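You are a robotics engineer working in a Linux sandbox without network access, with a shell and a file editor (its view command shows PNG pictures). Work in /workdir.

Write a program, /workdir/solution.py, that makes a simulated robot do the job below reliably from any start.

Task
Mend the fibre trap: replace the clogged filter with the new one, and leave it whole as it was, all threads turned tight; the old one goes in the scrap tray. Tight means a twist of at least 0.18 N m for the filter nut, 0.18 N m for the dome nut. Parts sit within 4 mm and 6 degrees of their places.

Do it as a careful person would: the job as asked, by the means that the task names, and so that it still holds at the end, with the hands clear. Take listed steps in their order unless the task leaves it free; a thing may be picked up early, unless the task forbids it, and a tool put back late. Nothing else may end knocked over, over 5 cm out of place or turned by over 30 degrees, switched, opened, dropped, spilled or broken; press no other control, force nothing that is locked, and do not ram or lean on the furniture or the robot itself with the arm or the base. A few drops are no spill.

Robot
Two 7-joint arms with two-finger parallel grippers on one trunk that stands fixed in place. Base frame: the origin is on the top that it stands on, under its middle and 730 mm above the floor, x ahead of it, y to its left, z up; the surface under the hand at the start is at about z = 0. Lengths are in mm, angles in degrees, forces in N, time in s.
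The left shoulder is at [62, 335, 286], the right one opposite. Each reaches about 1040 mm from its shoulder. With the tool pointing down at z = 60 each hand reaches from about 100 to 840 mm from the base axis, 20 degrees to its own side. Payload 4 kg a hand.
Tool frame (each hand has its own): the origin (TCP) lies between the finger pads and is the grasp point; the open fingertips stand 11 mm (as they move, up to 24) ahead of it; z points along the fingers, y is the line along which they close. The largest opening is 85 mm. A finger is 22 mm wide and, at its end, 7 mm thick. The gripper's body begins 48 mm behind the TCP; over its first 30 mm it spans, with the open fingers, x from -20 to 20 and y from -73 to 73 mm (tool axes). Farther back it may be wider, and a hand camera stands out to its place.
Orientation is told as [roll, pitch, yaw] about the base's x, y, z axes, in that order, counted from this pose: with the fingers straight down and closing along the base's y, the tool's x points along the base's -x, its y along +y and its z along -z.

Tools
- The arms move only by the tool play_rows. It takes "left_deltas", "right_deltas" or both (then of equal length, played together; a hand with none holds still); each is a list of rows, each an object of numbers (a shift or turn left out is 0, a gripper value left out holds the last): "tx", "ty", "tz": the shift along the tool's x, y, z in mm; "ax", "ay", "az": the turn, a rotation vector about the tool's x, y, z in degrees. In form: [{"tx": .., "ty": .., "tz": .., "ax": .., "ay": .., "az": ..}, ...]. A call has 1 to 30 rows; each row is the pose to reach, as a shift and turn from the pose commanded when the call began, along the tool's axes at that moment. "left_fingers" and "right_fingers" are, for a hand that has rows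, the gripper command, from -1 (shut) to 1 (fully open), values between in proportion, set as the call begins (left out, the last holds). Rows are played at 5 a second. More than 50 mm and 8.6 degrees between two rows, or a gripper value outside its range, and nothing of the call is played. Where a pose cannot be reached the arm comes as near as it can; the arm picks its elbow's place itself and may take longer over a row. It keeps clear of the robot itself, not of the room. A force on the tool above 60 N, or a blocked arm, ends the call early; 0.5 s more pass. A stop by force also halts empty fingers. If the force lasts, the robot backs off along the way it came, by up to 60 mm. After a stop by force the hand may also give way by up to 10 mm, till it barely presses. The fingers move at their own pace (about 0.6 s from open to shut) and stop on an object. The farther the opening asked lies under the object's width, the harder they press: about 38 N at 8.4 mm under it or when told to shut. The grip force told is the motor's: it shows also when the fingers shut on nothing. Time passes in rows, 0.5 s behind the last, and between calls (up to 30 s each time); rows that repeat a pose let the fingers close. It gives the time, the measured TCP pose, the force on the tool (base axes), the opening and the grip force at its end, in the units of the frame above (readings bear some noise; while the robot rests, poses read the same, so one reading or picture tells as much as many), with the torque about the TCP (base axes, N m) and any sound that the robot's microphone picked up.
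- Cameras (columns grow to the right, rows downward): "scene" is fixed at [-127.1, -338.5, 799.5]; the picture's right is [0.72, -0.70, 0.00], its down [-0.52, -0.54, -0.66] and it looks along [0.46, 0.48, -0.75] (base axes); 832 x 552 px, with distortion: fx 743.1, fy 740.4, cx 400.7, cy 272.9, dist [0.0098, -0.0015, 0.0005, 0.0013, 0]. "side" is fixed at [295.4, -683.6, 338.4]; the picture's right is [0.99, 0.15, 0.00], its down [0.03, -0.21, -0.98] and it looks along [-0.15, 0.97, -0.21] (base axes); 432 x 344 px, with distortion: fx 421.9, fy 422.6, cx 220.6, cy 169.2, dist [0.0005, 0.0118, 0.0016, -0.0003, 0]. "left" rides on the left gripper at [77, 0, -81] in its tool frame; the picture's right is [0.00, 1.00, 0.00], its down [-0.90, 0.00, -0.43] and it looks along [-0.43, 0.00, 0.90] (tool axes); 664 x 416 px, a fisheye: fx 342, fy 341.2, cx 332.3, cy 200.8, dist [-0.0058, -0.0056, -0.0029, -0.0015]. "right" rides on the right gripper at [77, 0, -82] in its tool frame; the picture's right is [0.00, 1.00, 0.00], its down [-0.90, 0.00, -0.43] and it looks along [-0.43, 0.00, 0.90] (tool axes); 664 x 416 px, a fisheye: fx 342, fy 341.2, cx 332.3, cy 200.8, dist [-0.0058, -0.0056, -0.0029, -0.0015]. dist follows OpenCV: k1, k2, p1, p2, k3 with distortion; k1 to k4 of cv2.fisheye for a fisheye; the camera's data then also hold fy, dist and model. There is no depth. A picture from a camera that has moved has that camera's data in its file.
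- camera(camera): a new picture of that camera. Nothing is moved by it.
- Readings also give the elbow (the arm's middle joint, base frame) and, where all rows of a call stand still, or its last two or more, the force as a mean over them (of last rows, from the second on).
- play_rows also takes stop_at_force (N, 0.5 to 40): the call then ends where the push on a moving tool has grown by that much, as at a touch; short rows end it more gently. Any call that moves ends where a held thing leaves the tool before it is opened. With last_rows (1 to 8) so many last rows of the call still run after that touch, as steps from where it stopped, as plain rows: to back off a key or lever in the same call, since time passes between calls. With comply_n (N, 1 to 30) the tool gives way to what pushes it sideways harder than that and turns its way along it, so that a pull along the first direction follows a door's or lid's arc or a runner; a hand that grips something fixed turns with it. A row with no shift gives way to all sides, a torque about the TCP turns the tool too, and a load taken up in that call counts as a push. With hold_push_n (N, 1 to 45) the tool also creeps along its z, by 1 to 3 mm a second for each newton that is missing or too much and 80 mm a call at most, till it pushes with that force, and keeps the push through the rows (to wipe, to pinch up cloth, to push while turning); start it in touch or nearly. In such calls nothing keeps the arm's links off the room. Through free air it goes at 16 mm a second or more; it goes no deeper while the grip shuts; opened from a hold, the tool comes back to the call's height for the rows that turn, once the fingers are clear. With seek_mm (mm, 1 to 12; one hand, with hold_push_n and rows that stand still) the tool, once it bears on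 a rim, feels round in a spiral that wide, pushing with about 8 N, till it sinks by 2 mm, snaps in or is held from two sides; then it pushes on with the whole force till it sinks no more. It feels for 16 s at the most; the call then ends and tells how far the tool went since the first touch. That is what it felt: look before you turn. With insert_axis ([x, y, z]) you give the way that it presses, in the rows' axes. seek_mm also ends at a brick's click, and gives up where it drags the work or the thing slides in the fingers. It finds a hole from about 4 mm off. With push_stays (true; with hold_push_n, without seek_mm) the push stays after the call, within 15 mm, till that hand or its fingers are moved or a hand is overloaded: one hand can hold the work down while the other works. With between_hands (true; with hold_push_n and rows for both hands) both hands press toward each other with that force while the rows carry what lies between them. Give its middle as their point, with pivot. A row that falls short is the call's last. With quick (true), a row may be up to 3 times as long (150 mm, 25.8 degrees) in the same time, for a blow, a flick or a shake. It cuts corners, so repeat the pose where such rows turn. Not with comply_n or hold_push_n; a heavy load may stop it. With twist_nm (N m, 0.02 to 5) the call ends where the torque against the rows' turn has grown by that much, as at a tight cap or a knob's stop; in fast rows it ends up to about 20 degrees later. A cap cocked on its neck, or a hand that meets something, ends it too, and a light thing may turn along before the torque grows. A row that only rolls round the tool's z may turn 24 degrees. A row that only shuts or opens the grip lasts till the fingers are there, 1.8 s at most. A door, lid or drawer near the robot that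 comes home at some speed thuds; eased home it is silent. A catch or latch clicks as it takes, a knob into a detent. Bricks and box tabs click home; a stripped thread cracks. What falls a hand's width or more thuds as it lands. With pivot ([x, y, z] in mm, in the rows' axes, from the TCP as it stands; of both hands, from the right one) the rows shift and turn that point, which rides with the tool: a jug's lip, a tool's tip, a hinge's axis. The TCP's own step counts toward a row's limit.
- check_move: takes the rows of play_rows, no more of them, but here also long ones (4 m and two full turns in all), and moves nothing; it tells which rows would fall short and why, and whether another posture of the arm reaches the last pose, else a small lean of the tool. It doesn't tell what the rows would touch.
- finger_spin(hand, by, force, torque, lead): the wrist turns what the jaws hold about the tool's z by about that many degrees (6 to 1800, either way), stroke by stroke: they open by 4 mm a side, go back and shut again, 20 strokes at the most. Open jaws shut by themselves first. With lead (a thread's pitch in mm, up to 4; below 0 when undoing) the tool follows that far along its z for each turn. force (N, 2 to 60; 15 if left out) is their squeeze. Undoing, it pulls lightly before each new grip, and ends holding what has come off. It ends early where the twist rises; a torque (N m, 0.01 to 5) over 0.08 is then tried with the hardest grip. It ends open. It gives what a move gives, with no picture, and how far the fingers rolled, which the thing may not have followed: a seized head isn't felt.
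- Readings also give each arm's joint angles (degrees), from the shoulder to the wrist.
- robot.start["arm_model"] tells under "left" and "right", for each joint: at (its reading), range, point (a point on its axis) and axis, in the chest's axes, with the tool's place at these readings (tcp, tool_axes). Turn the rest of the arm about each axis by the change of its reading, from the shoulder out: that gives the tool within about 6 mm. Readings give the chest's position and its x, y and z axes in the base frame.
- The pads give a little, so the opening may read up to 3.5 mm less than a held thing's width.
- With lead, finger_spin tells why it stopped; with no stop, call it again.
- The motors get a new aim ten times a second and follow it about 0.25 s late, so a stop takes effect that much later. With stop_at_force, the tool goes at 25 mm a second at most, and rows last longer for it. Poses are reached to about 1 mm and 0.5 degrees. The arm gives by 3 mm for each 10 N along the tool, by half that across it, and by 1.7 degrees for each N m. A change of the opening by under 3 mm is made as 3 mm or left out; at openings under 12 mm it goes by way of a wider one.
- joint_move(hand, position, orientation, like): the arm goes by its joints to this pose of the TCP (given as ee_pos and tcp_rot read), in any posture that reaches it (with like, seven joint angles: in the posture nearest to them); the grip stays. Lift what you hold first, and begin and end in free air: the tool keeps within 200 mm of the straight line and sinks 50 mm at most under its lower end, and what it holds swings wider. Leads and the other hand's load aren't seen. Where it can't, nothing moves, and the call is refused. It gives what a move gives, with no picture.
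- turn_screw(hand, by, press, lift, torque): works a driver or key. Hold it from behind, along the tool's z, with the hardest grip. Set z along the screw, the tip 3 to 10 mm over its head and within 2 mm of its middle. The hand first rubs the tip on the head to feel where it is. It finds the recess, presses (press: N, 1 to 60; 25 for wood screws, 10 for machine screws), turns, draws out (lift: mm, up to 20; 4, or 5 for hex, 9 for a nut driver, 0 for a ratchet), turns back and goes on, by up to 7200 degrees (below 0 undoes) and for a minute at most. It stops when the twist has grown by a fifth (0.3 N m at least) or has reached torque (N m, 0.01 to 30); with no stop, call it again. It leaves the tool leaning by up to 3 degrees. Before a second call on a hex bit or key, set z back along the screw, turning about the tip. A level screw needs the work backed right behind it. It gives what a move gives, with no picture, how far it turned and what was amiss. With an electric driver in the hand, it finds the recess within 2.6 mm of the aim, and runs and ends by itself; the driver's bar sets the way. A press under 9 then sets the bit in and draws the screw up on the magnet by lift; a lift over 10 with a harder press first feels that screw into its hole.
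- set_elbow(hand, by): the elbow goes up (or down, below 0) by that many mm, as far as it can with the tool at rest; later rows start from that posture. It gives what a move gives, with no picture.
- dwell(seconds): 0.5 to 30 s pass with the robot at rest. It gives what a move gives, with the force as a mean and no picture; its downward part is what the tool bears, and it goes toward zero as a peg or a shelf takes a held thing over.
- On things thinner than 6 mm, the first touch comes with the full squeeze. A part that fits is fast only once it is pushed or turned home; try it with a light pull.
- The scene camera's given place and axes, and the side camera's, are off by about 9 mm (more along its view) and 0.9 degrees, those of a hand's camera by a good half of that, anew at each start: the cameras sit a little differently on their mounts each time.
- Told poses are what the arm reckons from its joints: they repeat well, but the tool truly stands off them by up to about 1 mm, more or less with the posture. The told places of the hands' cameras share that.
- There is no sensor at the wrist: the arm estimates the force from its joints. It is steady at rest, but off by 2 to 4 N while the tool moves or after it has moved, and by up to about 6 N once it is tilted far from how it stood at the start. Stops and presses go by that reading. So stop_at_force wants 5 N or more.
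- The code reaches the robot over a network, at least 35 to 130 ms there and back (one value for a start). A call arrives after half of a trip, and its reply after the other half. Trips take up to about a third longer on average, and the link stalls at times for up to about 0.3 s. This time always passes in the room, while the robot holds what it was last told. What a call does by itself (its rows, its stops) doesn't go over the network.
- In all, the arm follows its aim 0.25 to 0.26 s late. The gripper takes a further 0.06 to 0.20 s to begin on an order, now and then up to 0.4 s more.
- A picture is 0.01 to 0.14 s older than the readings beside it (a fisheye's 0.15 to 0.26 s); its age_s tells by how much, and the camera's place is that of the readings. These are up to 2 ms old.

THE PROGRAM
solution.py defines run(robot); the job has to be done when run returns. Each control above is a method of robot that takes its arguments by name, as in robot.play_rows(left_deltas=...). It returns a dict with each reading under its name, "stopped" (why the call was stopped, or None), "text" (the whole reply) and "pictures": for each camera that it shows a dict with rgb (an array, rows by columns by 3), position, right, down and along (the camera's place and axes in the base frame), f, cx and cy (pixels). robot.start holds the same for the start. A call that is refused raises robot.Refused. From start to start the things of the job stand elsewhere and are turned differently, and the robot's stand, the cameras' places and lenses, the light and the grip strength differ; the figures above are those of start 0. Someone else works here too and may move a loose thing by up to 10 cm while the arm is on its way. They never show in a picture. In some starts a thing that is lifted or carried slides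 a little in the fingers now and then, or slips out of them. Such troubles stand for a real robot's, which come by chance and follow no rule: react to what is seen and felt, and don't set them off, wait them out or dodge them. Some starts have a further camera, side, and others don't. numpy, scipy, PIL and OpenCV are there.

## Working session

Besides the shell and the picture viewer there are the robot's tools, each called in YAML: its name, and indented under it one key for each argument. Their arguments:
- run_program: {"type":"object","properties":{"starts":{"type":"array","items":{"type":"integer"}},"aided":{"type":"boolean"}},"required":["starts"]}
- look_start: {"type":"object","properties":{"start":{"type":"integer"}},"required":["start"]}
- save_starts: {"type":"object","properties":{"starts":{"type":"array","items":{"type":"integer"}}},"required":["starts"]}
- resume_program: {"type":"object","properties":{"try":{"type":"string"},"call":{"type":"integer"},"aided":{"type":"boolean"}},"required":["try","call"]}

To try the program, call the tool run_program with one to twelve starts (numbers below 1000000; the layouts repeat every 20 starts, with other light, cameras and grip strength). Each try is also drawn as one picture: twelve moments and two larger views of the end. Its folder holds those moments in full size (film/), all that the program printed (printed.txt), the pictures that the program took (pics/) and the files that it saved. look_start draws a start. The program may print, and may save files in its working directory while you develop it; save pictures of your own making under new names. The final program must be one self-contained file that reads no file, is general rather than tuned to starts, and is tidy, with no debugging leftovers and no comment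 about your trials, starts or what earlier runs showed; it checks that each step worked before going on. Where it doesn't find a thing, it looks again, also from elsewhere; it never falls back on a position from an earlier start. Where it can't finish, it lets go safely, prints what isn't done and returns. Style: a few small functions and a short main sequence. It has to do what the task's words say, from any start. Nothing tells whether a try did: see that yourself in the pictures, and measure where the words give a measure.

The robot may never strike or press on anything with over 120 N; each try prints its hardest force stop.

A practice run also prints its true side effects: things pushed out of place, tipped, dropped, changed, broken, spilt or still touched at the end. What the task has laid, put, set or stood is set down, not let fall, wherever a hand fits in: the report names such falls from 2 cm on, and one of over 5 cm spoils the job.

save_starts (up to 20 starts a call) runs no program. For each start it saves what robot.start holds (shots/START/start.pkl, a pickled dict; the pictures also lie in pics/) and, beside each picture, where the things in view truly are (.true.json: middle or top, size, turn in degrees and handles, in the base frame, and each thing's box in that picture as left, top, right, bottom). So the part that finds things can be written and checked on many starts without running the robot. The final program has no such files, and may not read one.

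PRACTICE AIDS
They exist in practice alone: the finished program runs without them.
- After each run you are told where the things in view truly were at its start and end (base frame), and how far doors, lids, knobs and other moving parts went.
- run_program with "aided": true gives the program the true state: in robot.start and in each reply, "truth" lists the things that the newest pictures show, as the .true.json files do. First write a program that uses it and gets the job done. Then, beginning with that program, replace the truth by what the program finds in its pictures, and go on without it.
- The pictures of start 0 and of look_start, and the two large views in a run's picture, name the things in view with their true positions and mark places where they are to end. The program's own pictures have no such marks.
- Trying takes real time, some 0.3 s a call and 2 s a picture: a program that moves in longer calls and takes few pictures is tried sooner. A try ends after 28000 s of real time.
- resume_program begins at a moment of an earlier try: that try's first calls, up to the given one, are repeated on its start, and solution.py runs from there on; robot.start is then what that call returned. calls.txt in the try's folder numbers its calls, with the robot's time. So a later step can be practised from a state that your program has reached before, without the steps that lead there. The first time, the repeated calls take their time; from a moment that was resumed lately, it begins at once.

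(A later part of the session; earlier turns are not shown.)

```bash
cd /workdir && cat src/c_job.py
```

```text
# ------------------------------------------------------------------ the bench

TABLE = 520                 # the map of the table reaches this far from the trap
HIGH = 340.0                # a height of the TCP that clears everything on the table
# Upright cylinders as x, y, radius and the height of their top; for the hand, of their foot over the TCP.
TRAP_SHAPE = [(0, 0, 68, 161), (STUD, 0, 20, 70), (70, 28, 55, 8), (70, -28, 55, 8)]
HAND_SHAPE = [(0, 50, 27, 20), (-80, 28, 28, 60), (0, 0, 65, 100)]


@dataclass(eq=False)
class Part:
    name: str
    kind: Kind
    mark: int = 2           # it belongs on the left stud, the right one or the rod
    loose: bool = False     # it is out of the trap
    place: np.ndarray = None
    yaw: float = 0.0

    @property
    def shape(self):
        return [(0, 0, self.kind.radius, self.kind.height)] + [(STUD, 0, 18, 6)] * (self.kind is DOME)

    @property
    def yaws(self):
        """The turns at which it may look different."""
        return self.yaw + np.arange(-90, 90, {DOME: 2, TRAY: 10}[self.kind]) if self.kind in (DOME, TRAY) else [0.0]


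def cylinders(shape, place, yaw):
    """A shape that is alike at both ends, set down at a place: centre, radius and top of each cylinder."""
    return [(place + spin(yaw) @ [x, y, 0] * end, radius, place[2] + top)
            for x, y, radius, top in shape for end in ((1, -1) if x else (1,))]


class Bench:
    """What is known of the table and the things on it, and the hand that is at work there."""

    def __init__(self, robot):
        self.hands = [Hand(robot, "left"), Hand(robot, "right")]
        self.hand = None
        self.centre, self.ears = np.array([260.0, 0.0, 0.0]), 90.0
        self.open_table = None      # map of how far each point lies from anything that is no part of the job
        self.dome_room = []         # kept free while the dome is on the trap
        self.old_filter = Part("clogged filter", OLD_FILTER)
        self.new_filter = Part("new filter", NEW_FILTER, loose=True)
        self.tray = Part("scrap tray", TRAY, loose=True)
        self.dome = Part("dome", DOME)
        self.covers = [Part("left dome nut", DOME_NUT, 0), Part("right dome nut", DOME_NUT, 1), self.dome,
                       Part("filter nut", FILTER_NUT), Part("lid", LID), Part("sleeve", SLEEVE)]

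    def others(self, part):
        return [p for p in (self.tray, self.new_filter, self.old_filter, *self.covers)
                if p is not part and p.loose and p.place is not None]

    def room(self, points):
        """How far points lie from anything on the table that is no part of the job."""
        x, y, _ = np.clip(points - self.centre + TABLE, 0, 2 * TABLE).astype(int).T
        return self.open_table[y, x]

    def spots(self, tray=None):
        """Where a part might be stood: on the near side of the table, or in the tray."""
        if tray:
            offsets = 3 * grid(8).reshape(-1, 3)
            return at_height(tray.place, 4) + offsets[norm(offsets, axis=1) < 25]
        return np.array(list(product(np.arange(70, self.centre[0] + 75, 10),
                                     self.centre[1] + np.arange(-330, 331, 10), [0])))

    def seat(self, hand, part):
        return at_height(hand.marks[part.mark], part.kind.seat)

    def facing(self, hand, part):
        """A hand's yaw for a part in the trap: its camera over a stud and clear of the dome."""
        if part.kind is DOME_NUT:
            return self.ears + 180 * (part.mark == 0)
        middle = hand.middle(self.centre)
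        return middle + wrap(self.ears + 90 * (part.kind is DOME) - middle, 180)


def use(bench, hand):
    """Let this hand work, with the other one at rest."""
    if hand is not bench.hand:
        withdraw(bench)
        bench.hand = hand
        hand.swing(at_height(bench.centre, HIGH), hand.middle(bench.centre))
    return hand


def withdraw(bench):
    hand = bench.hand
    if hand:
        hand.move(at_height(hand.aim, HIGH))
        hand.move(at_height(bench.centre, HIGH))
        hand.rest()
        bench.hand = None


def travel(bench, hand, place, yaw):
    """Go and hover over a place. Far ways lead by the trap, where there is room to turn the hand."""
    use(bench, hand)
    height = max(215.0, hand.load.kind.hold + 140 if hand.load else 0)
    near = apart(place, hand.aim) < 130 and abs(wrap(yaw - hand.aim_yaw)) < 10
    for goal in [place] if near else [bench.centre, place]:
        z = height if bench.room(np.linspace(hand.aim, goal, 30)).min() > 15 else height + 130
        for point in (at_height(hand.aim, z), at_height(goal, z)):
            if norm(point - hand.aim) > 3:
                hand.move(point)
        if goal is bench.centre and abs(hand.swivel) > 40 and not hand.load:
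            hand.move(at_height(goal, HIGH))
            hand.swing(hand.aim, yaw)
        if abs(wrap(yaw - hand.aim_yaw)) > 0.5:
            hand.move(at_height(goal, z), yaw)
    if z > height:
        hand.move(at_height(place, height))


def crowding(bench, part, places, yaw, obstacles):
    """For each place, a figure that grows as the part and the hand on it come near anything else."""
    kind = part.kind
    shape = [(x, y * side, radius, kind.hold + foot) for side in (-1, 1)
             for x, y, radius, foot in HAND_SHAPE + [(0, kind.width / 2 + 14, 14, -FINGERS)]]
    shape += [(*centre[:2], radius, 0) for centre, radius, _ in cylinders(part.shape, 0 * UP, 90)]
    gaps = []
    for x, y, radius, foot in shape:
        centres = places + spin(yaw) @ [x, y, 0]
        gaps.append(bench.room(centres) - radius)
        gaps += [apart(centres, centre) - radius - size for centre, size, top in obstacles if top > foot - 15]
    return np.exp(-np.array(gaps) / 12).sum(0)


def choose(bench, part, hands, places, yaws=range(0, 360, 15), ignore=None):
    """Of these hands, places and yaws, those that leave a part the most room."""
    obstacles = cylinders(TRAP_SHAPE, bench.centre, bench.ears)
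    obstacles += [(axis, 75, math.inf) for axis in (0 * UP, *(hand.shoulder for hand in bench.hands))]
    obstacles += [c for p in bench.others(part) if p is not ignore for c in cylinders(p.shape, p.place, p.yaw)]
    obstacles += bench.dome_room if part.kind is DOME_NUT else []
    aside, options = apart(places, places.mean(0)), []
    for hand, yaw in product(hands, yaws):
        out = apart(places, hand.shoulder)
        margin = np.minimum(out - NEAREST, hand.farthest(215) - out)
        wrist = np.maximum(abs(wrap(yaw - hand.middle(places))),
                           abs(hand.wound(places, yaw) - hand.middle(bench.centre)))
        cost = (crowding(bench, part, places, yaw, obstacles) + np.exp(-margin / 25) + 0.05 * (wrist / 90) ** 2
                + 0.3 * (aside / (aside.max() + 1)) ** 2 + 0.1 * (hand is not bench.hand))
        cost[(margin < 0) | (wrist > 140)] = math.inf
        options.append((cost.min(), hand, places[cost.argmin()], yaw))
    cost, *choice = min(options, key=lambda option: option[0])
    require(cost < math.inf, "it is out of reach")
    return choice


# ------------------------------------------------------------------ finding

def tour(bench):
    """Pictures of the table from above, from one place after another."""
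    for y, turn in product((0, -170, 170), (-90, 90)):
        point = at_height(bench.centre + [-30, y, 0], HIGH + 40)
        hand = use(bench, bench.hands[y > 0])
        hand.move(at_height(hand.aim, point[2]))
        hand.move(point, hand.middle(point) + turn)
        yield hand.look()


def locate(bench, part, views, reach, least=0.5):
    """Take a part's place from the best of its sightings near the last known one; False if there is none."""
    near = bench.centre if part.place is None else part.place
    taken = [p for p in bench.others(part) if TRAY not in (p.kind, part.kind)]
    found = [seen for view in views for seen in sightings(view, part.kind, near, reach, part.yaws, 1 + (reach > 20))
             if seen.quality > least
             and all(apart(seen.place, p.place) > p.kind.radius + part.kind.radius - 4 for p in taken)]
    if found:
        best = max(found, key=lambda seen: seen.quality)
        part.place, part.yaw = best.place, best.yaw
    return bool(found)


def search(bench, part):
    require(any(locate(bench, part, [view], 400, 0.6) for view in tour(bench)), f"the {part.name} is not to be seen")


def watch(bench, hand):
    """Look whether the loose things still stand where they did; True if one has been moved."""
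    view, moved = hand.look(), False
    for part in bench.others(hand.load):
        before = part.place
        if apart(before, hand.pos) < 300 and sight(view, part.kind, before, 8, [part.yaw]).quality < 0.35:
            locate(bench, part, [view], 115, 0.65)
            moved |= apart(part.place, before) > 10
    return moved


def look_round(bench, hand, marks):
    """Pictures of the trap from all sides, which also put the hand's camera right."""
    use(bench, hand)
    middle, views = hand.middle(bench.centre), []
    for z, turn, side in zip(4 * [320] + 4 * [220], (-120, -40, 40, 120, 120, 40, -40, -120), 4 * (-65, 65)):
        hand.move(at_height(bench.centre + side * along(middle + 90), z), middle + turn)
        views.append(hand.look())
    hand.mount, marks = calibrate(views, marks)
    hand.marks = np.array([*marks[:2], marks[:2].mean(0)])
    return views


def survey(bench):
    """Find the trap, the tray, the new filter and the free room on the table."""
    if not bench.hand:
        for hand in bench.hands:
            hand.rest()
    marks = next((m for m in (find_marks(view, bench.centre) for view in tour(bench)) if m is not None), None)
    require(marks is not None, "the trap is not to be seen")
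    bench.centre = at_height(marks[2], 0)
    views = [view for hand in bench.hands for view in look_round(bench, hand, marks)]
    left, right, rod = np.mean([hand.marks for hand in bench.hands], axis=0)
    bench.centre, bench.ears = at_height(rod, 0), bearing(left - right)
    for part in (bench.tray, bench.new_filter):
        if not locate(bench, part, views[:4] + views[8:12], 400, 0.6):
            search(bench, part)
    bare = np.any([bare_table(view, bench.centre, TABLE) for view in views], axis=0)
    known = [c for p in bench.others(None) for c in cylinders(p.shape, p.place, p.yaw)]
    for centre, radius, _ in known + cylinders(TRAP_SHAPE, bench.centre, bench.ears):
        bare |= apart(bench.centre + grid(TABLE), centre) < radius + 25
    bench.open_table = distances(distances(~bare) < 12) - 12
    _, place, yaw = choose(bench, bench.dome, bench.hands, bench.spots())
    bench.dome_room = cylinders(bench.dome.shape, place, yaw + 90)


def approach(bench, part):
    """Hover over a loose thing that has just been seen there; gives the hand."""
    for _ in range(4):
        yaws = (part.yaw - 90, part.yaw + 90) if part.kind is DOME else range(0, 360, 15)
        hand, place, yaw = choose(bench, part, bench.hands, bench.spots(part) if part is bench.tray else part.place[None], yaws)
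        before = part.place
        travel(bench, hand, place, yaw)
        if watch(bench, hand):
            continue
        if not locate(bench, part, [hand.look()], 115):
            search(bench, part)
        elif apart(part.place, before) < 15:
            return hand
    raise Trouble(f"the {part.name} does not stay where it is")


def confirm(hand, part, place, tolerance):
    """See that a part stands at a place, and note where exactly."""
    seen = sight(hand.look(), part.kind, place, 8, part.yaws)
    require(seen.quality > 0.35 and apart(seen.place, place) < tolerance, f"the {part.name} is not where it should be")
    part.place, part.yaw = seen.place, seen.yaw


def check_load(hand):
    """See that the part is still in the fingers, and how it hangs there now."""
    kind, view = hand.load.kind, hand.look()
    require(hand.holds(kind), "it slipped out of the fingers")
    seen = sight(view, kind, hand.held, 10, hand.yaw + hand.skew + (np.arange(-12, 13) if kind is DOME else np.zeros(1)))
    if seen.quality > 0.35:
        place, yaw, _ = fit(view, kind, seen.place, seen.yaw, 3.0 if kind is DOME else 0.01)
        hand.hang, hand.skew = (place - hand.pos) @ hand.axes, yaw - hand.yaw


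# ------------------------------------------------------------------ handling

def lower(hand, z, step=5.0, force=10.0):
    """Bring the held part, or else the TCP, slowly to a height; False if it touches something before."""
    return hand.feel(hand.aim + (z - hand.held[2]) * UP, step, force)


def straddle(hand, part):
    """From above, bring the open fingers down round a part."""
    kind = part.kind
    hand.move(at_height(part.place, hand.aim[2]), gap=kind.width + 14)
    require(lower(hand, part.place[2] + kind.height + FINGERS + 8), "something is in the hand's way")
    confirm(hand, part, part.place, 7)
    yaw = hand.aim_yaw + wrap(part.yaw + 90 - hand.aim_yaw, 180) * (kind is DOME)
    hand.settle(part.place, yaw)
    require(lower(hand, part.place[2] + kind.hold, 3), "something is in the fingers' way")
    hand.settle(part.place, yaw)


def lift(hand, part):
    """Grip the part between the fingers and raise it."""
    kind = part.kind
    hand.grip(kind.squeeze)
    require(hand.holds(kind), f"the fingers have missed the {part.name}")
    hand.hang, hand.skew = (part.place - hand.pos) @ hand.axes, part.yaw - hand.yaw
    hand.load = part
    require(lower(hand, max(kind.entry, part.place[2]) + 10 if not part.loose else 25, 4, 15), f"the {part.name} sticks")
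    part.loose = True
    check_load(hand)


def let_go(hand):
    """Open the fingers and raise them just clear of the part."""
    part, hand.load = hand.load, None
    part.place, part.yaw = hand.held, hand.yaw + hand.skew
    hand.grip(part.kind.width + 14)
    hand.move(hand.aim + (part.kind.height + FINGERS + 12 - part.kind.hold) * UP, step=10)


def set_down(bench, hand, tray=None):
    """Stand the held part on a free spot of the table, or in the tray."""
    part = hand.load
    for _ in range(3):
        _, place, yaw = choose(bench, part, [hand], bench.spots(tray), ignore=tray)
        travel(bench, hand, place, yaw)
        if not watch(bench, hand):
            break
    check_load(hand)
    hand.settle(place, yaw)
    lower(hand, place[2] + 15)
    lower(hand, place[2] - 3, 1.5, 7)
    require(hand.held[2] < place[2] + 8, "something is in the way")
    let_go(hand)
    confirm(hand, part, at_height(part.place, place[2]), 8)


def line_up(hand, place):
    """Bring the held part exactly over a place in the trap, the dome with its ears over the studs."""
    check_load(hand)
    hand.settle(place, bearing(hand.marks[0] - hand.marks[1]) - hand.skew if hand.load.kind is DOME else hand.aim_yaw)


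def insert(bench, hand):
    """Lower the held part onto its seat in the trap; a nut goes as far as its thread."""
    part, kind = hand.load, hand.load.kind
    seat = bench.seat(hand, part) + kind.thread * UP
    home = seat[2] + (4 if kind.thread else 7)
    line_up(hand, seat)
    for aside in (0 * UP, 0 * UP, *(0.8 * along(angle) for angle in (0, 180, 90, 270))):
        lower(hand, kind.entry + 6)
        line_up(hand, seat + aside)
        lower(hand, seat[2] - 3, 1.5, 7)
        if hand.held[2] > home and kind is not DOME:
            hand.seek()
            lower(hand, seat[2] - 3, 1.5, 7)
        if hand.held[2] < home:
            let_go(hand)
            part.loose = False
            return confirm(hand, part, seat, 3.5)
    raise Trouble(f"the {part.name} does not go on")


def wrench_hand(bench, part):
    """The hand whose wrist has the most play at a part in the trap."""
    return min(bench.hands, key=lambda hand: abs(wrap(bench.facing(hand, part) - hand.middle(bench.centre))))


def stroke_angle(nut):
    """How far a nut can be turned in one go with the hand clear of the dome."""
    return 60.0 if nut.kind is DOME_NUT else 120.0


def unscrew(hand, nut):
    """Turn the nut between the fingers, stroke by stroke, till a light pull raises it."""
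    kind, angle = nut.kind, stroke_angle(nut)
    middle = hand.aim_yaw
    for turns in np.arange(angle, 360 * (kind.thread / PITCH + 3), angle) / 360:
        grasp = nut.place + (kind.hold + min(turns * PITCH, kind.thread)) * UP
        hand.move(grasp, middle - angle / 2, gap=kind.width + 14)
        hand.move(grasp, middle + angle / 2, gap=0)
        require(hand.holds(kind), f"the fingers have missed the {nut.name}")
        if turns > 1 and turns * 360 % 120 < 1:
            z = hand.pos[2]
            hand.move(grasp + 4 * UP, step=2)
            if hand.pos[2] - z > 2.3:
                hand.move(hand.aim, middle)
                nut.place = at_height(hand.pos, hand.pos[2] - kind.hold)
                return
    raise Trouble(f"the {nut.name} does not come off")


def turn_nut(hand, nut, angle, squeeze):
    """One stroke clockwise. Gives the twist at its end, by how the torque drops as the fingers open."""
    grasp, middle = at_height(nut.place, nut.kind.seat + nut.kind.hold), hand.aim_yaw
    hand.move(grasp, middle + angle)
    hand.move(grasp, middle, gap=squeeze)
    require(hand.holds(nut.kind), f"the fingers have missed the {nut.name}")
    hand.grip(squeeze)
    twist = hand.twist
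    hand.grip(nut.kind.width + 14)
    return twist - hand.twist


def tighten(bench, nut):
    """Run a nut down with a grip that slips before the thread can suffer, then draw it tight in short strokes."""
    hand, kind, angle = wrench_hand(bench, nut), nut.kind, stroke_angle(nut)
    travel(bench, hand, nut.place, bench.facing(hand, nut) - angle / 2)
    straddle(hand, nut)
    lower(hand, kind.seat + kind.hold, 3)
    twists = [0.0]
    while min(twists[-2:]) < 0.28:
        require(len(twists) < 360 * kind.thread / PITCH / angle + 30, f"the {nut.name} does not get tight")
        twists.append(turn_nut(hand, nut, 12, 0) if twists[-1] > 0.12 else turn_nut(hand, nut, angle, kind.width - 4))
    hand.move(hand.aim + 25 * UP, step=10)
    confirm(hand, nut, bench.seat(hand, nut), 2)


# ------------------------------------------------------------------ the job

def lift_lid(bench, hand, lid):
    """Lift the lid alone. The sleeve may cling to it, and comes free when the two are pinched together."""
    yaw = hand.aim_yaw
    for _ in range(6):
        hand.grip(SLEEVE.width + 16)
        for z, turn in ((LID.seat - 9, -6), (LID.seat + 10, 6)):
            require(lower(hand, z, 3), "something is in the fingers' way")
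            hand.settle(lid.place, yaw + turn)
            hand.grip(0)
            lower(hand, z + 7, 3)
            lower(hand, z - 1, 3, 7)
            hand.grip(SLEEVE.width + 16)
        hand.move(at_height(hand.aim, LID.entry + 40), yaw, step=15)
        straddle(hand, lid)
        lift(hand, lid)
        lower(hand, LID.seat + 48)
        if sight(hand.look(), BRIM, at_height(hand.marks[2], SLEEVE.seat), 4, [hand.yaw]).quality > 0.4:
            return
        insert(bench, hand)
    raise Trouble("the sleeve clings to the lid")


def take_out(bench, hand, part):
    """Grip a part in the trap and raise it off its seat."""
    part.place, part.yaw = bench.seat(hand, part), bench.ears
    travel(bench, hand, part.place, bench.facing(hand, part))
    if part.kind is LID:
        return lift_lid(bench, hand, part)
    straddle(hand, part)
    if part.kind.thread:
        unscrew(hand, part)
    lift(hand, part)


def remove(bench, part):
    """Take a part off the trap and stand it aside."""
    if not part.loose:
        hands = [wrench_hand(bench, part)] if part.kind is DOME_NUT else bench.hands
        hand = choose(bench, part, hands, bench.spots())[0]
        take_out(bench, hand, part)
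        set_down(bench, hand)


def scrap(bench, part):
    """Take the clogged filter out and stand it in the tray."""
    approach(bench, bench.tray)
    hand = choose(bench, part, bench.hands, bench.spots(bench.tray), ignore=bench.tray)[0]
    take_out(bench, hand, part)
    set_down(bench, hand, bench.tray)


def refit(bench, part):
    """Put a part on the trap, and tighten it if it is a nut."""
    if part.loose:
        hand = approach(bench, part)
        straddle(hand, part)
        lift(hand, part)
        travel(bench, hand, bench.seat(hand, part),
               bench.ears - hand.skew if part.kind is DOME else bench.facing(hand, part))
        insert(bench, hand)
    if part.kind.thread:
        tighten(bench, part)


def recover(bench):
    """After a mishap, stand aside what the hand still holds, and raise it with open fingers."""
    hand = bench.hand
    if hand.load and hand.holds(hand.load.kind):
        require(lower(hand, max(hand.held[2], 125), 4, 15), f"the {hand.load.name} sticks")
        hand.load.loose = True
        set_down(bench, hand)
    lost, hand.load = hand.load, None
    hand.grip(min((lost.kind.width if lost else hand.gap) + 14, 80))
    hand.move(at_height(hand.aim, max(hand.aim[2], 215)), step=15)
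    if lost:
        lost.place = at_height(hand.pos, 0)
        if not locate(bench, lost, [hand.look()], 115, 0.55):
            search(bench, lost)


def attempt(bench, step, *part):
    """Do a step, with fresh tries after a mishap; False if it can't be done."""
    for tries in range(4):
        try:
            if tries:
                recover(bench)
            step(bench, *part)
            return True
        except (Trouble, bench.hands[0].robot.Refused) as trouble:
            print(f"{step.__name__}: {trouble}")
    return False


def run(robot):
    bench = Bench(robot)
    steps = [(survey,), *((remove, part) for part in bench.covers), (scrap, bench.old_filter),
             *((refit, part) for part in (bench.new_filter, *reversed(bench.covers)))]
    while steps and attempt(bench, *steps[0]):
        steps.pop(0)
    withdraw(bench)
    print("Not done:" if steps else "The trap is mended.", *(f"{s[0].__name__} {s[-1].name}" for s in steps if s[1:]))
```

```bash
cd /workdir && cat dev/build.sh dev/rb.sh dev/lg.sh dev/wrap.py dev/ed.py; ls; ls dev
```

```text
#!/bin/bash
cd /workdir
cat src/[a-z]_*.py > solution.py
if [ "$1" = dev ]; then cat dev/wrap.py >> solution.py; fi
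if [ "$1" = survey ]; then sed 's/^STOP_AFTER_SURVEY = False/STOP_AFTER_SURVEY = True/' dev/wrap.py >> solution.py; fi
python3 -m py_compile solution.py && wc -l solution.py
#!/bin/bash
# build for resuming a run at a step: rb.sh RUN CALL [extra.py]
cd /workdir
cat src/[a-z]_*.py dev/wrap.py > solution.py
echo "STATE, BASE = pickle.loads(zlib.decompress(base64.b64decode('$(base64 -w0 runs/$1/state_$2.z)'))), $2 + 1" >> solution.py
[ -n "$3" ] && cat $3 >> solution.py
python3 -m py_compile solution.py
#!/bin/bash
# lg.sh RUN FROM-PATTERN [LINES] [WIDTH]: the log from a pattern on, without bystanders' truth
awk -v p="$2" 'index($0,p){f=1} f' /workdir/runs/$1/log.txt | grep -v "truth \(scrap\|fibre\|cla\|str\|hea\|ins\)\| camera \|<< choose\|watch r\|<< watch\|locate r 115.*q 0\.[0-4]\|<< locate.*False" | sed 's/ j\[.*//; s/'"'"'//g; s/stop_at_force/saf/' | head -${3:-60} | cut -c1-${4:-170}


# ================================================================== development wrapper
import sys, time, pickle, traceback
LOG = open('log.txt', 'w', buffering=1)
np.set_printoptions(precision=2, suppress=True, linewidth=200)
def log(*a): print(*a, file=LOG)
NAMES = {id(v): k for k, v in list(globals().items()) if isinstance(v, Kind)}
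TRUE = dict(DOME_NUT='dome nut', FILTER_NUT='filter nut', LID='filter lid', SLEEVE='foam sleeve', OLD_FILTER='clogged filter', NEW_FILTER='new filter', DOME='trap dome', NECK='trap dome', TRAY='scrap tray')
class Spy:
    def __init__(self, robot):
        self.r = robot; self.start = robot.start; self.Refused = robot.Refused; self.n = 0; self.seen = {}; self.truth = []; self.t = 0
        self.things(robot.start)
    def things(self, rep):
        if rep.get('truth') is None: return
        self.truth = [t for t in rep['truth'] if 'centre' in t]
        for t in self.truth:
            key = (t['name'], tuple(t['centre']), t['yaw'] if 'nut' not in t['name'] else 0, t['tilt'])
            if key not in self.seen:
                self.seen[key] = 1
                log('      truth', t['name'], t['centre'], 'yaw', t['yaw'], 'tilt', t['tilt'], t['foot_top_z'])
    def __getattr__(self, name):
        f = getattr(self.r, name)
        def call(**kw):
            self.n += 1
            try: rep = f(**kw)
            except self.r.Refused as e:
                log('#%d %s REFUSED %s' % (self.n, name, e)); raise
            self.t = rep.get('t', self.t)
            h = kw.get('hand') or ('left' if 'left_deltas' in kw else 'right')
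            if name == 'dwell': pass
            elif name == 'camera': log('#%d camera %s' % (self.n, kw['camera']))
            else:
                rows = kw.get(h+'_deltas')
                o = {k: (round(v, 2) if isinstance(v, float) else v) for k, v in kw.items() if not k.endswith('_deltas') and k not in ('hand', 'like', 'position', 'orientation')}
                if h+'_fingers' in o: o['gap'] = round((kw[h+'_fingers']+1)*42.5, 1); del o[h+'_fingers']
                d = '' if not rows else '%dx' % len(rows) + str([round(rows[-1].get(k, 0), 1) for k in ('tx', 'ty', 'tz', 'az')])
                log('#%d t%s %s %s%s %s -> %s %s F%s Tz %s gap %s/%s j%s' % (self.n, rep.get('t'), h[0].upper(), '' if rows else name, d, o or '', rep.get(h+'_ee_pos'), rep.get(h+'_tcp_rot'), rep.get(h+'_force'), (rep.get(h+'_ft_torque') or [0]*3)[2], rep.get(h+'_finger_gap'), rep.get(h+'_grasp_force'), [int(rep[h+'_joint angles'][k]) for k in (2, 3, 6)] if h+'_joint angles' in rep else ''))
            if name != 'camera':
                for l in rep['text'].split('\n'):
                    if l.strip() and not (l.startswith(('left_', 'right_', 'chest', 't:')) or 'joints allow' in l): log('      |', l)
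            self.things(rep)
            return rep
        return call
SPY = None
def brief(x):
    if isinstance(x, Part): return x.name
    if isinstance(x, Hand): return x.side
    if isinstance(x, (list, tuple)): return '[' + ' '.join(brief(v) for v in x[:4]) + ']'
    if isinstance(x, (float, np.floating)): return '%.2f' % x
    if isinstance(x, (np.ndarray, int, bool, str, np.bool_)): return str(x).replace('\n', '')
    return '.'
def traced(name, before=True):
    f = globals()[name]
    def g(*a, **k):
        if before: log('>>', name, *[brief(x) for x in a], '@%d' % SPY.n)
        t = time.process_time()
        try: r = f(*a, **k)
        except Trouble as e:
            log('!!', name, e, '@%d' % SPY.n); raise
        if r is not None or not before: log('<<', name, *([] if before else [brief(x) for x in a]), '=', brief(r), 'cpu %.1f' % (time.process_time()-t))
        return r
    g.__name__ = name
    globals()[name] = g
for n in ('survey', 'remove', 'scrap', 'refit', 'recover', 'approach', 'search', 'straddle', 'lift', 'set_down', 'insert', 'unscrew', 'tighten', 'lift_lid'):
    if n in globals(): traced(n)
for n in ('choose', 'calibrate', 'find_marks', 'watch', 'locate', 'turn_nut'):
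    if n in globals(): traced(n, False)
def nearest_truth(kind, place):
    T = [t for t in SPY.truth if t['name'] == TRUE.get(NAMES.get(id(kind)))]
    if not T: return ''
    t = min(T, key=lambda t: apart(np.array(t['centre']), place))
    return 'err %s tyaw %s tilt %s' % (place - [*t['centre'][:2], t['foot_top_z'][0]], t['yaw'], t['tilt'])
_sightings = sightings
def sightings(view, kind, place, reach, yaws=(0.0,), count=1):
    for s in _sightings(view, kind, place, reach, yaws, count):
        who = sys._getframe(1).f_code.co_name
        if who == 'sight': who = sys._getframe(2).f_code.co_name
        if who not in ('calibrate', 'find_marks') and (reach < 400 or s.quality > 0.55):
            log('   see', NAMES.get(id(kind)), who, 'r', reach, s.place, 'yaw %.1f q %.2f' % (s.yaw, s.quality), 'd', s.place - place, nearest_truth(kind, s.place))
        yield s
_check_load = check_load
def check_load(hand):
    look = hand.look; keep = []
    hand.look = lambda: keep.append(look()) or keep[0]
    try: _check_load(hand)
    finally: del hand.look
    p, y, q = fit(keep[0], hand.load.kind, hand.held, hand.yaw + hand.skew, 3.0)
    log('   load', hand.load.name, 'hang', hand.hang, 'skew %.2f' % wrap(hand.skew), 'free', (p - hand.pos) @ hand.axes, 'share %.2f' % q, 'gap', hand.gap)
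_survey = survey
def survey(bench):
    _survey(bench)
    pickle.dump(dict(centre=bench.centre, ears=bench.ears, open=bench.open_table.clip(0, 255).astype(np.uint8), tray=(bench.tray.place, bench.tray.yaw), new=bench.new_filter.place,
                     mounts=[h.mount for h in bench.hands], marks=[h.marks for h in bench.hands]), open('survey.pkl', 'wb'))
    if STOP_AFTER_SURVEY: raise SystemError
survey.__name__ = 'survey'
STOP_AFTER_SURVEY = False
import zlib, base64
def parts_of(b): return [b.old_filter, b.new_filter, b.tray, *b.covers]
def dump_state(bench, step, part):
    st = dict(step=step.__name__, part=part[0].name if part else None, centre=bench.centre, ears=bench.ears, dome_room=bench.dome_room,
              open=None if bench.open_table is None else bench.open_table.clip(-12, 240).round().astype(np.int16),
              hand=bench.hand and bench.hand.side, parts=[(p.loose, p.place, p.yaw) for p in parts_of(bench)],
              hands=[(h.mount, h.marks, h.aim, h.aim_axes) for h in bench.hands])
    open('state_%d.z' % (SPY.n + BASE), 'wb').write(zlib.compress(pickle.dumps(st)))
STATE, BASE = None, 0
_attempt = attempt
def attempt(bench, step, *part):
    global STATE
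    if STATE:
        if step.__name__ == 'survey':
            bench.centre, bench.ears, bench.dome_room, bench.open_table = STATE['centre'], STATE['ears'], STATE['dome_room'], STATE['open'].astype(float)
            for p, v in zip(parts_of(bench), STATE['parts']): p.loose, p.place, p.yaw = v
            for h, v in zip(bench.hands, STATE['hands']):
                h.mount, h.marks = v[:2]
                if len(v) > 2: h.aim, h.aim_axes = v[2:]
                if h.side == STATE['hand']: bench.hand = h
            return True
        if (step.__name__, part[0].name) != (STATE['step'], STATE['part']): return True
        STATE = None
    log('== STEP', step.__name__, *[p.name for p in part], '@%d' % (SPY.n + BASE))
    dump_state(bench, step, part)
    return _attempt(bench, step, *part)
_run = run
def run(robot):
    global SPY
    if STATE: robot.start = robot.dwell(seconds=0.5)
    SPY = Spy(robot)
    try: _run(SPY)
    except SystemError: pass
    except Exception:
        log(traceback.format_exc()); print(traceback.format_exc()[-500:])
    print('calls', SPY.n, 't', SPY.t, 'cpu %.0f' % time.process_time())
import re
def setdef(path, name, text):
    """replace a top-level def (or method) by name"""
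    s = open(path).read()
    m = re.search(r'^( *)def %s\(' % name, s, re.M); ind = m[1]
    e = re.search(r'\n\n+(?= {0,%d}[^\s])' % len(ind), s[m.end():])
    end = m.end() + e.start() if e else len(s.rstrip('\n'))
    open(path, 'w').write(s[:m.start()] + text.strip('\n') + s[end:])
def sub(path, a, b):
    s = open(path).read(); assert s.count(a) == 1, (s.count(a), a)
    open(path, 'w').write(s.replace(a, b))
A, B, C = '/workdir/src/a_see.py', '/workdir/src/b_hand.py', '/workdir/src/c_job.py'
__pycache__
dev
pics
runs
shots
solution.py
src
start0
arm0.py
build.sh
cam.py
ed.py
lg.sh
lib.py
m.png
m1.png
m2.png
mont.py
rb.sh
scenes0.png
scenes12.png
scenes18.png
scenes6.png
see0.py
spy.py
summ.py
t1.py
t2.py
t3.py
t4.py
wrap.py
x0.py
x1.py
x2.py
x3.py
x4.py
x5.py
x6.py
x7.py
x8.py
x9.py
xb.sh
y1.py
y2.py
y3.py
y4.py
y5.py
y6.py
y7.py
y8.py
y9.py
zoom.py
```

resume_program:
  try: "030_start26"
  call: 953
  aided: true

```text
start 26: the program ran to its end; ended at 5283 s after 1904 calls; force stops 0; side effects: none; picture: runs/031_start26/film.png
truly, at the start (base frame, mm): new filter middle [62.0, -156.0, 34.0], turned -102.0 degrees; foam sleeve middle [237.0, -70.0, 51.0], turned -90.0 degrees; filter lid middle [237.0, -70.0, 92.0], turned -90.0 degrees; trap dome middle [237.0, -70.0, 106.0], turned -90.0 degrees; filter nut middle [237.0, -70.0, 105.0], turned -90.0 degrees; dome nut middle [237.0, 18.0, 63.0], turned -90.0 degrees; dome nut middle [237.0, -158.0, 63.0], turned -90.0 degrees; scrap tray top [322.0, 246.0, 4.0], turned -67.0 degrees; fibre trap leaflet middle [510.0, -71.0, 133.0], turned -89.0 degrees; scrap tray middle [322.0, 246.0, 15.0], turned -67.0 degrees; clamp bar middle [247.0, -427.0, 21.0], turned 0.0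 degrees; clamp bar middle [247.0, -475.0, 21.0], turned 0.0 degrees; heating strip middle [247.0, -520.0, 19.0], turned 0.0 degrees; strip holder middle [247.0, -493.0, 9.0], turned -90.0 degrees; insulating bar middle [247.0, -562.0, 25.0], turned 0.0 degrees
truly, at the end (base frame, mm): new filter middle [237.0, -69.0, 48.0], turned -157.0 degrees; foam sleeve middle [238.0, -70.0, 51.0], turned -105.0 degrees; filter lid middle [237.0, -70.0, 91.0], turned -98.0 degrees; trap dome middle [238.0, -70.0, 106.0], turned -90.0 degrees; filter nut middle [237.0, -70.0, 105.0], turned -120.0 degrees; dome nut middle [237.0, 18.0, 63.0], turned -9.0 degrees; dome nut middle [237.0, -158.0, 63.0], turned -44.0 degrees; clogged filter middle [321.0, 243.0, 38.0], turned -105.0 degrees; scrap tray top [322.0, 246.0, 4.0], turned -67.0 degrees
refit: the right dome nut does not get tight
refit: the right dome nut does not get tight
refit: the left dome nut does not get tight
refit: the left dome nut does not get tight
refit: the left dome nut does not get tight
refit: the left dome nut does not get tight
Not done: refit left dome nut
calls 1903 t 5283.0 cpu 17
```

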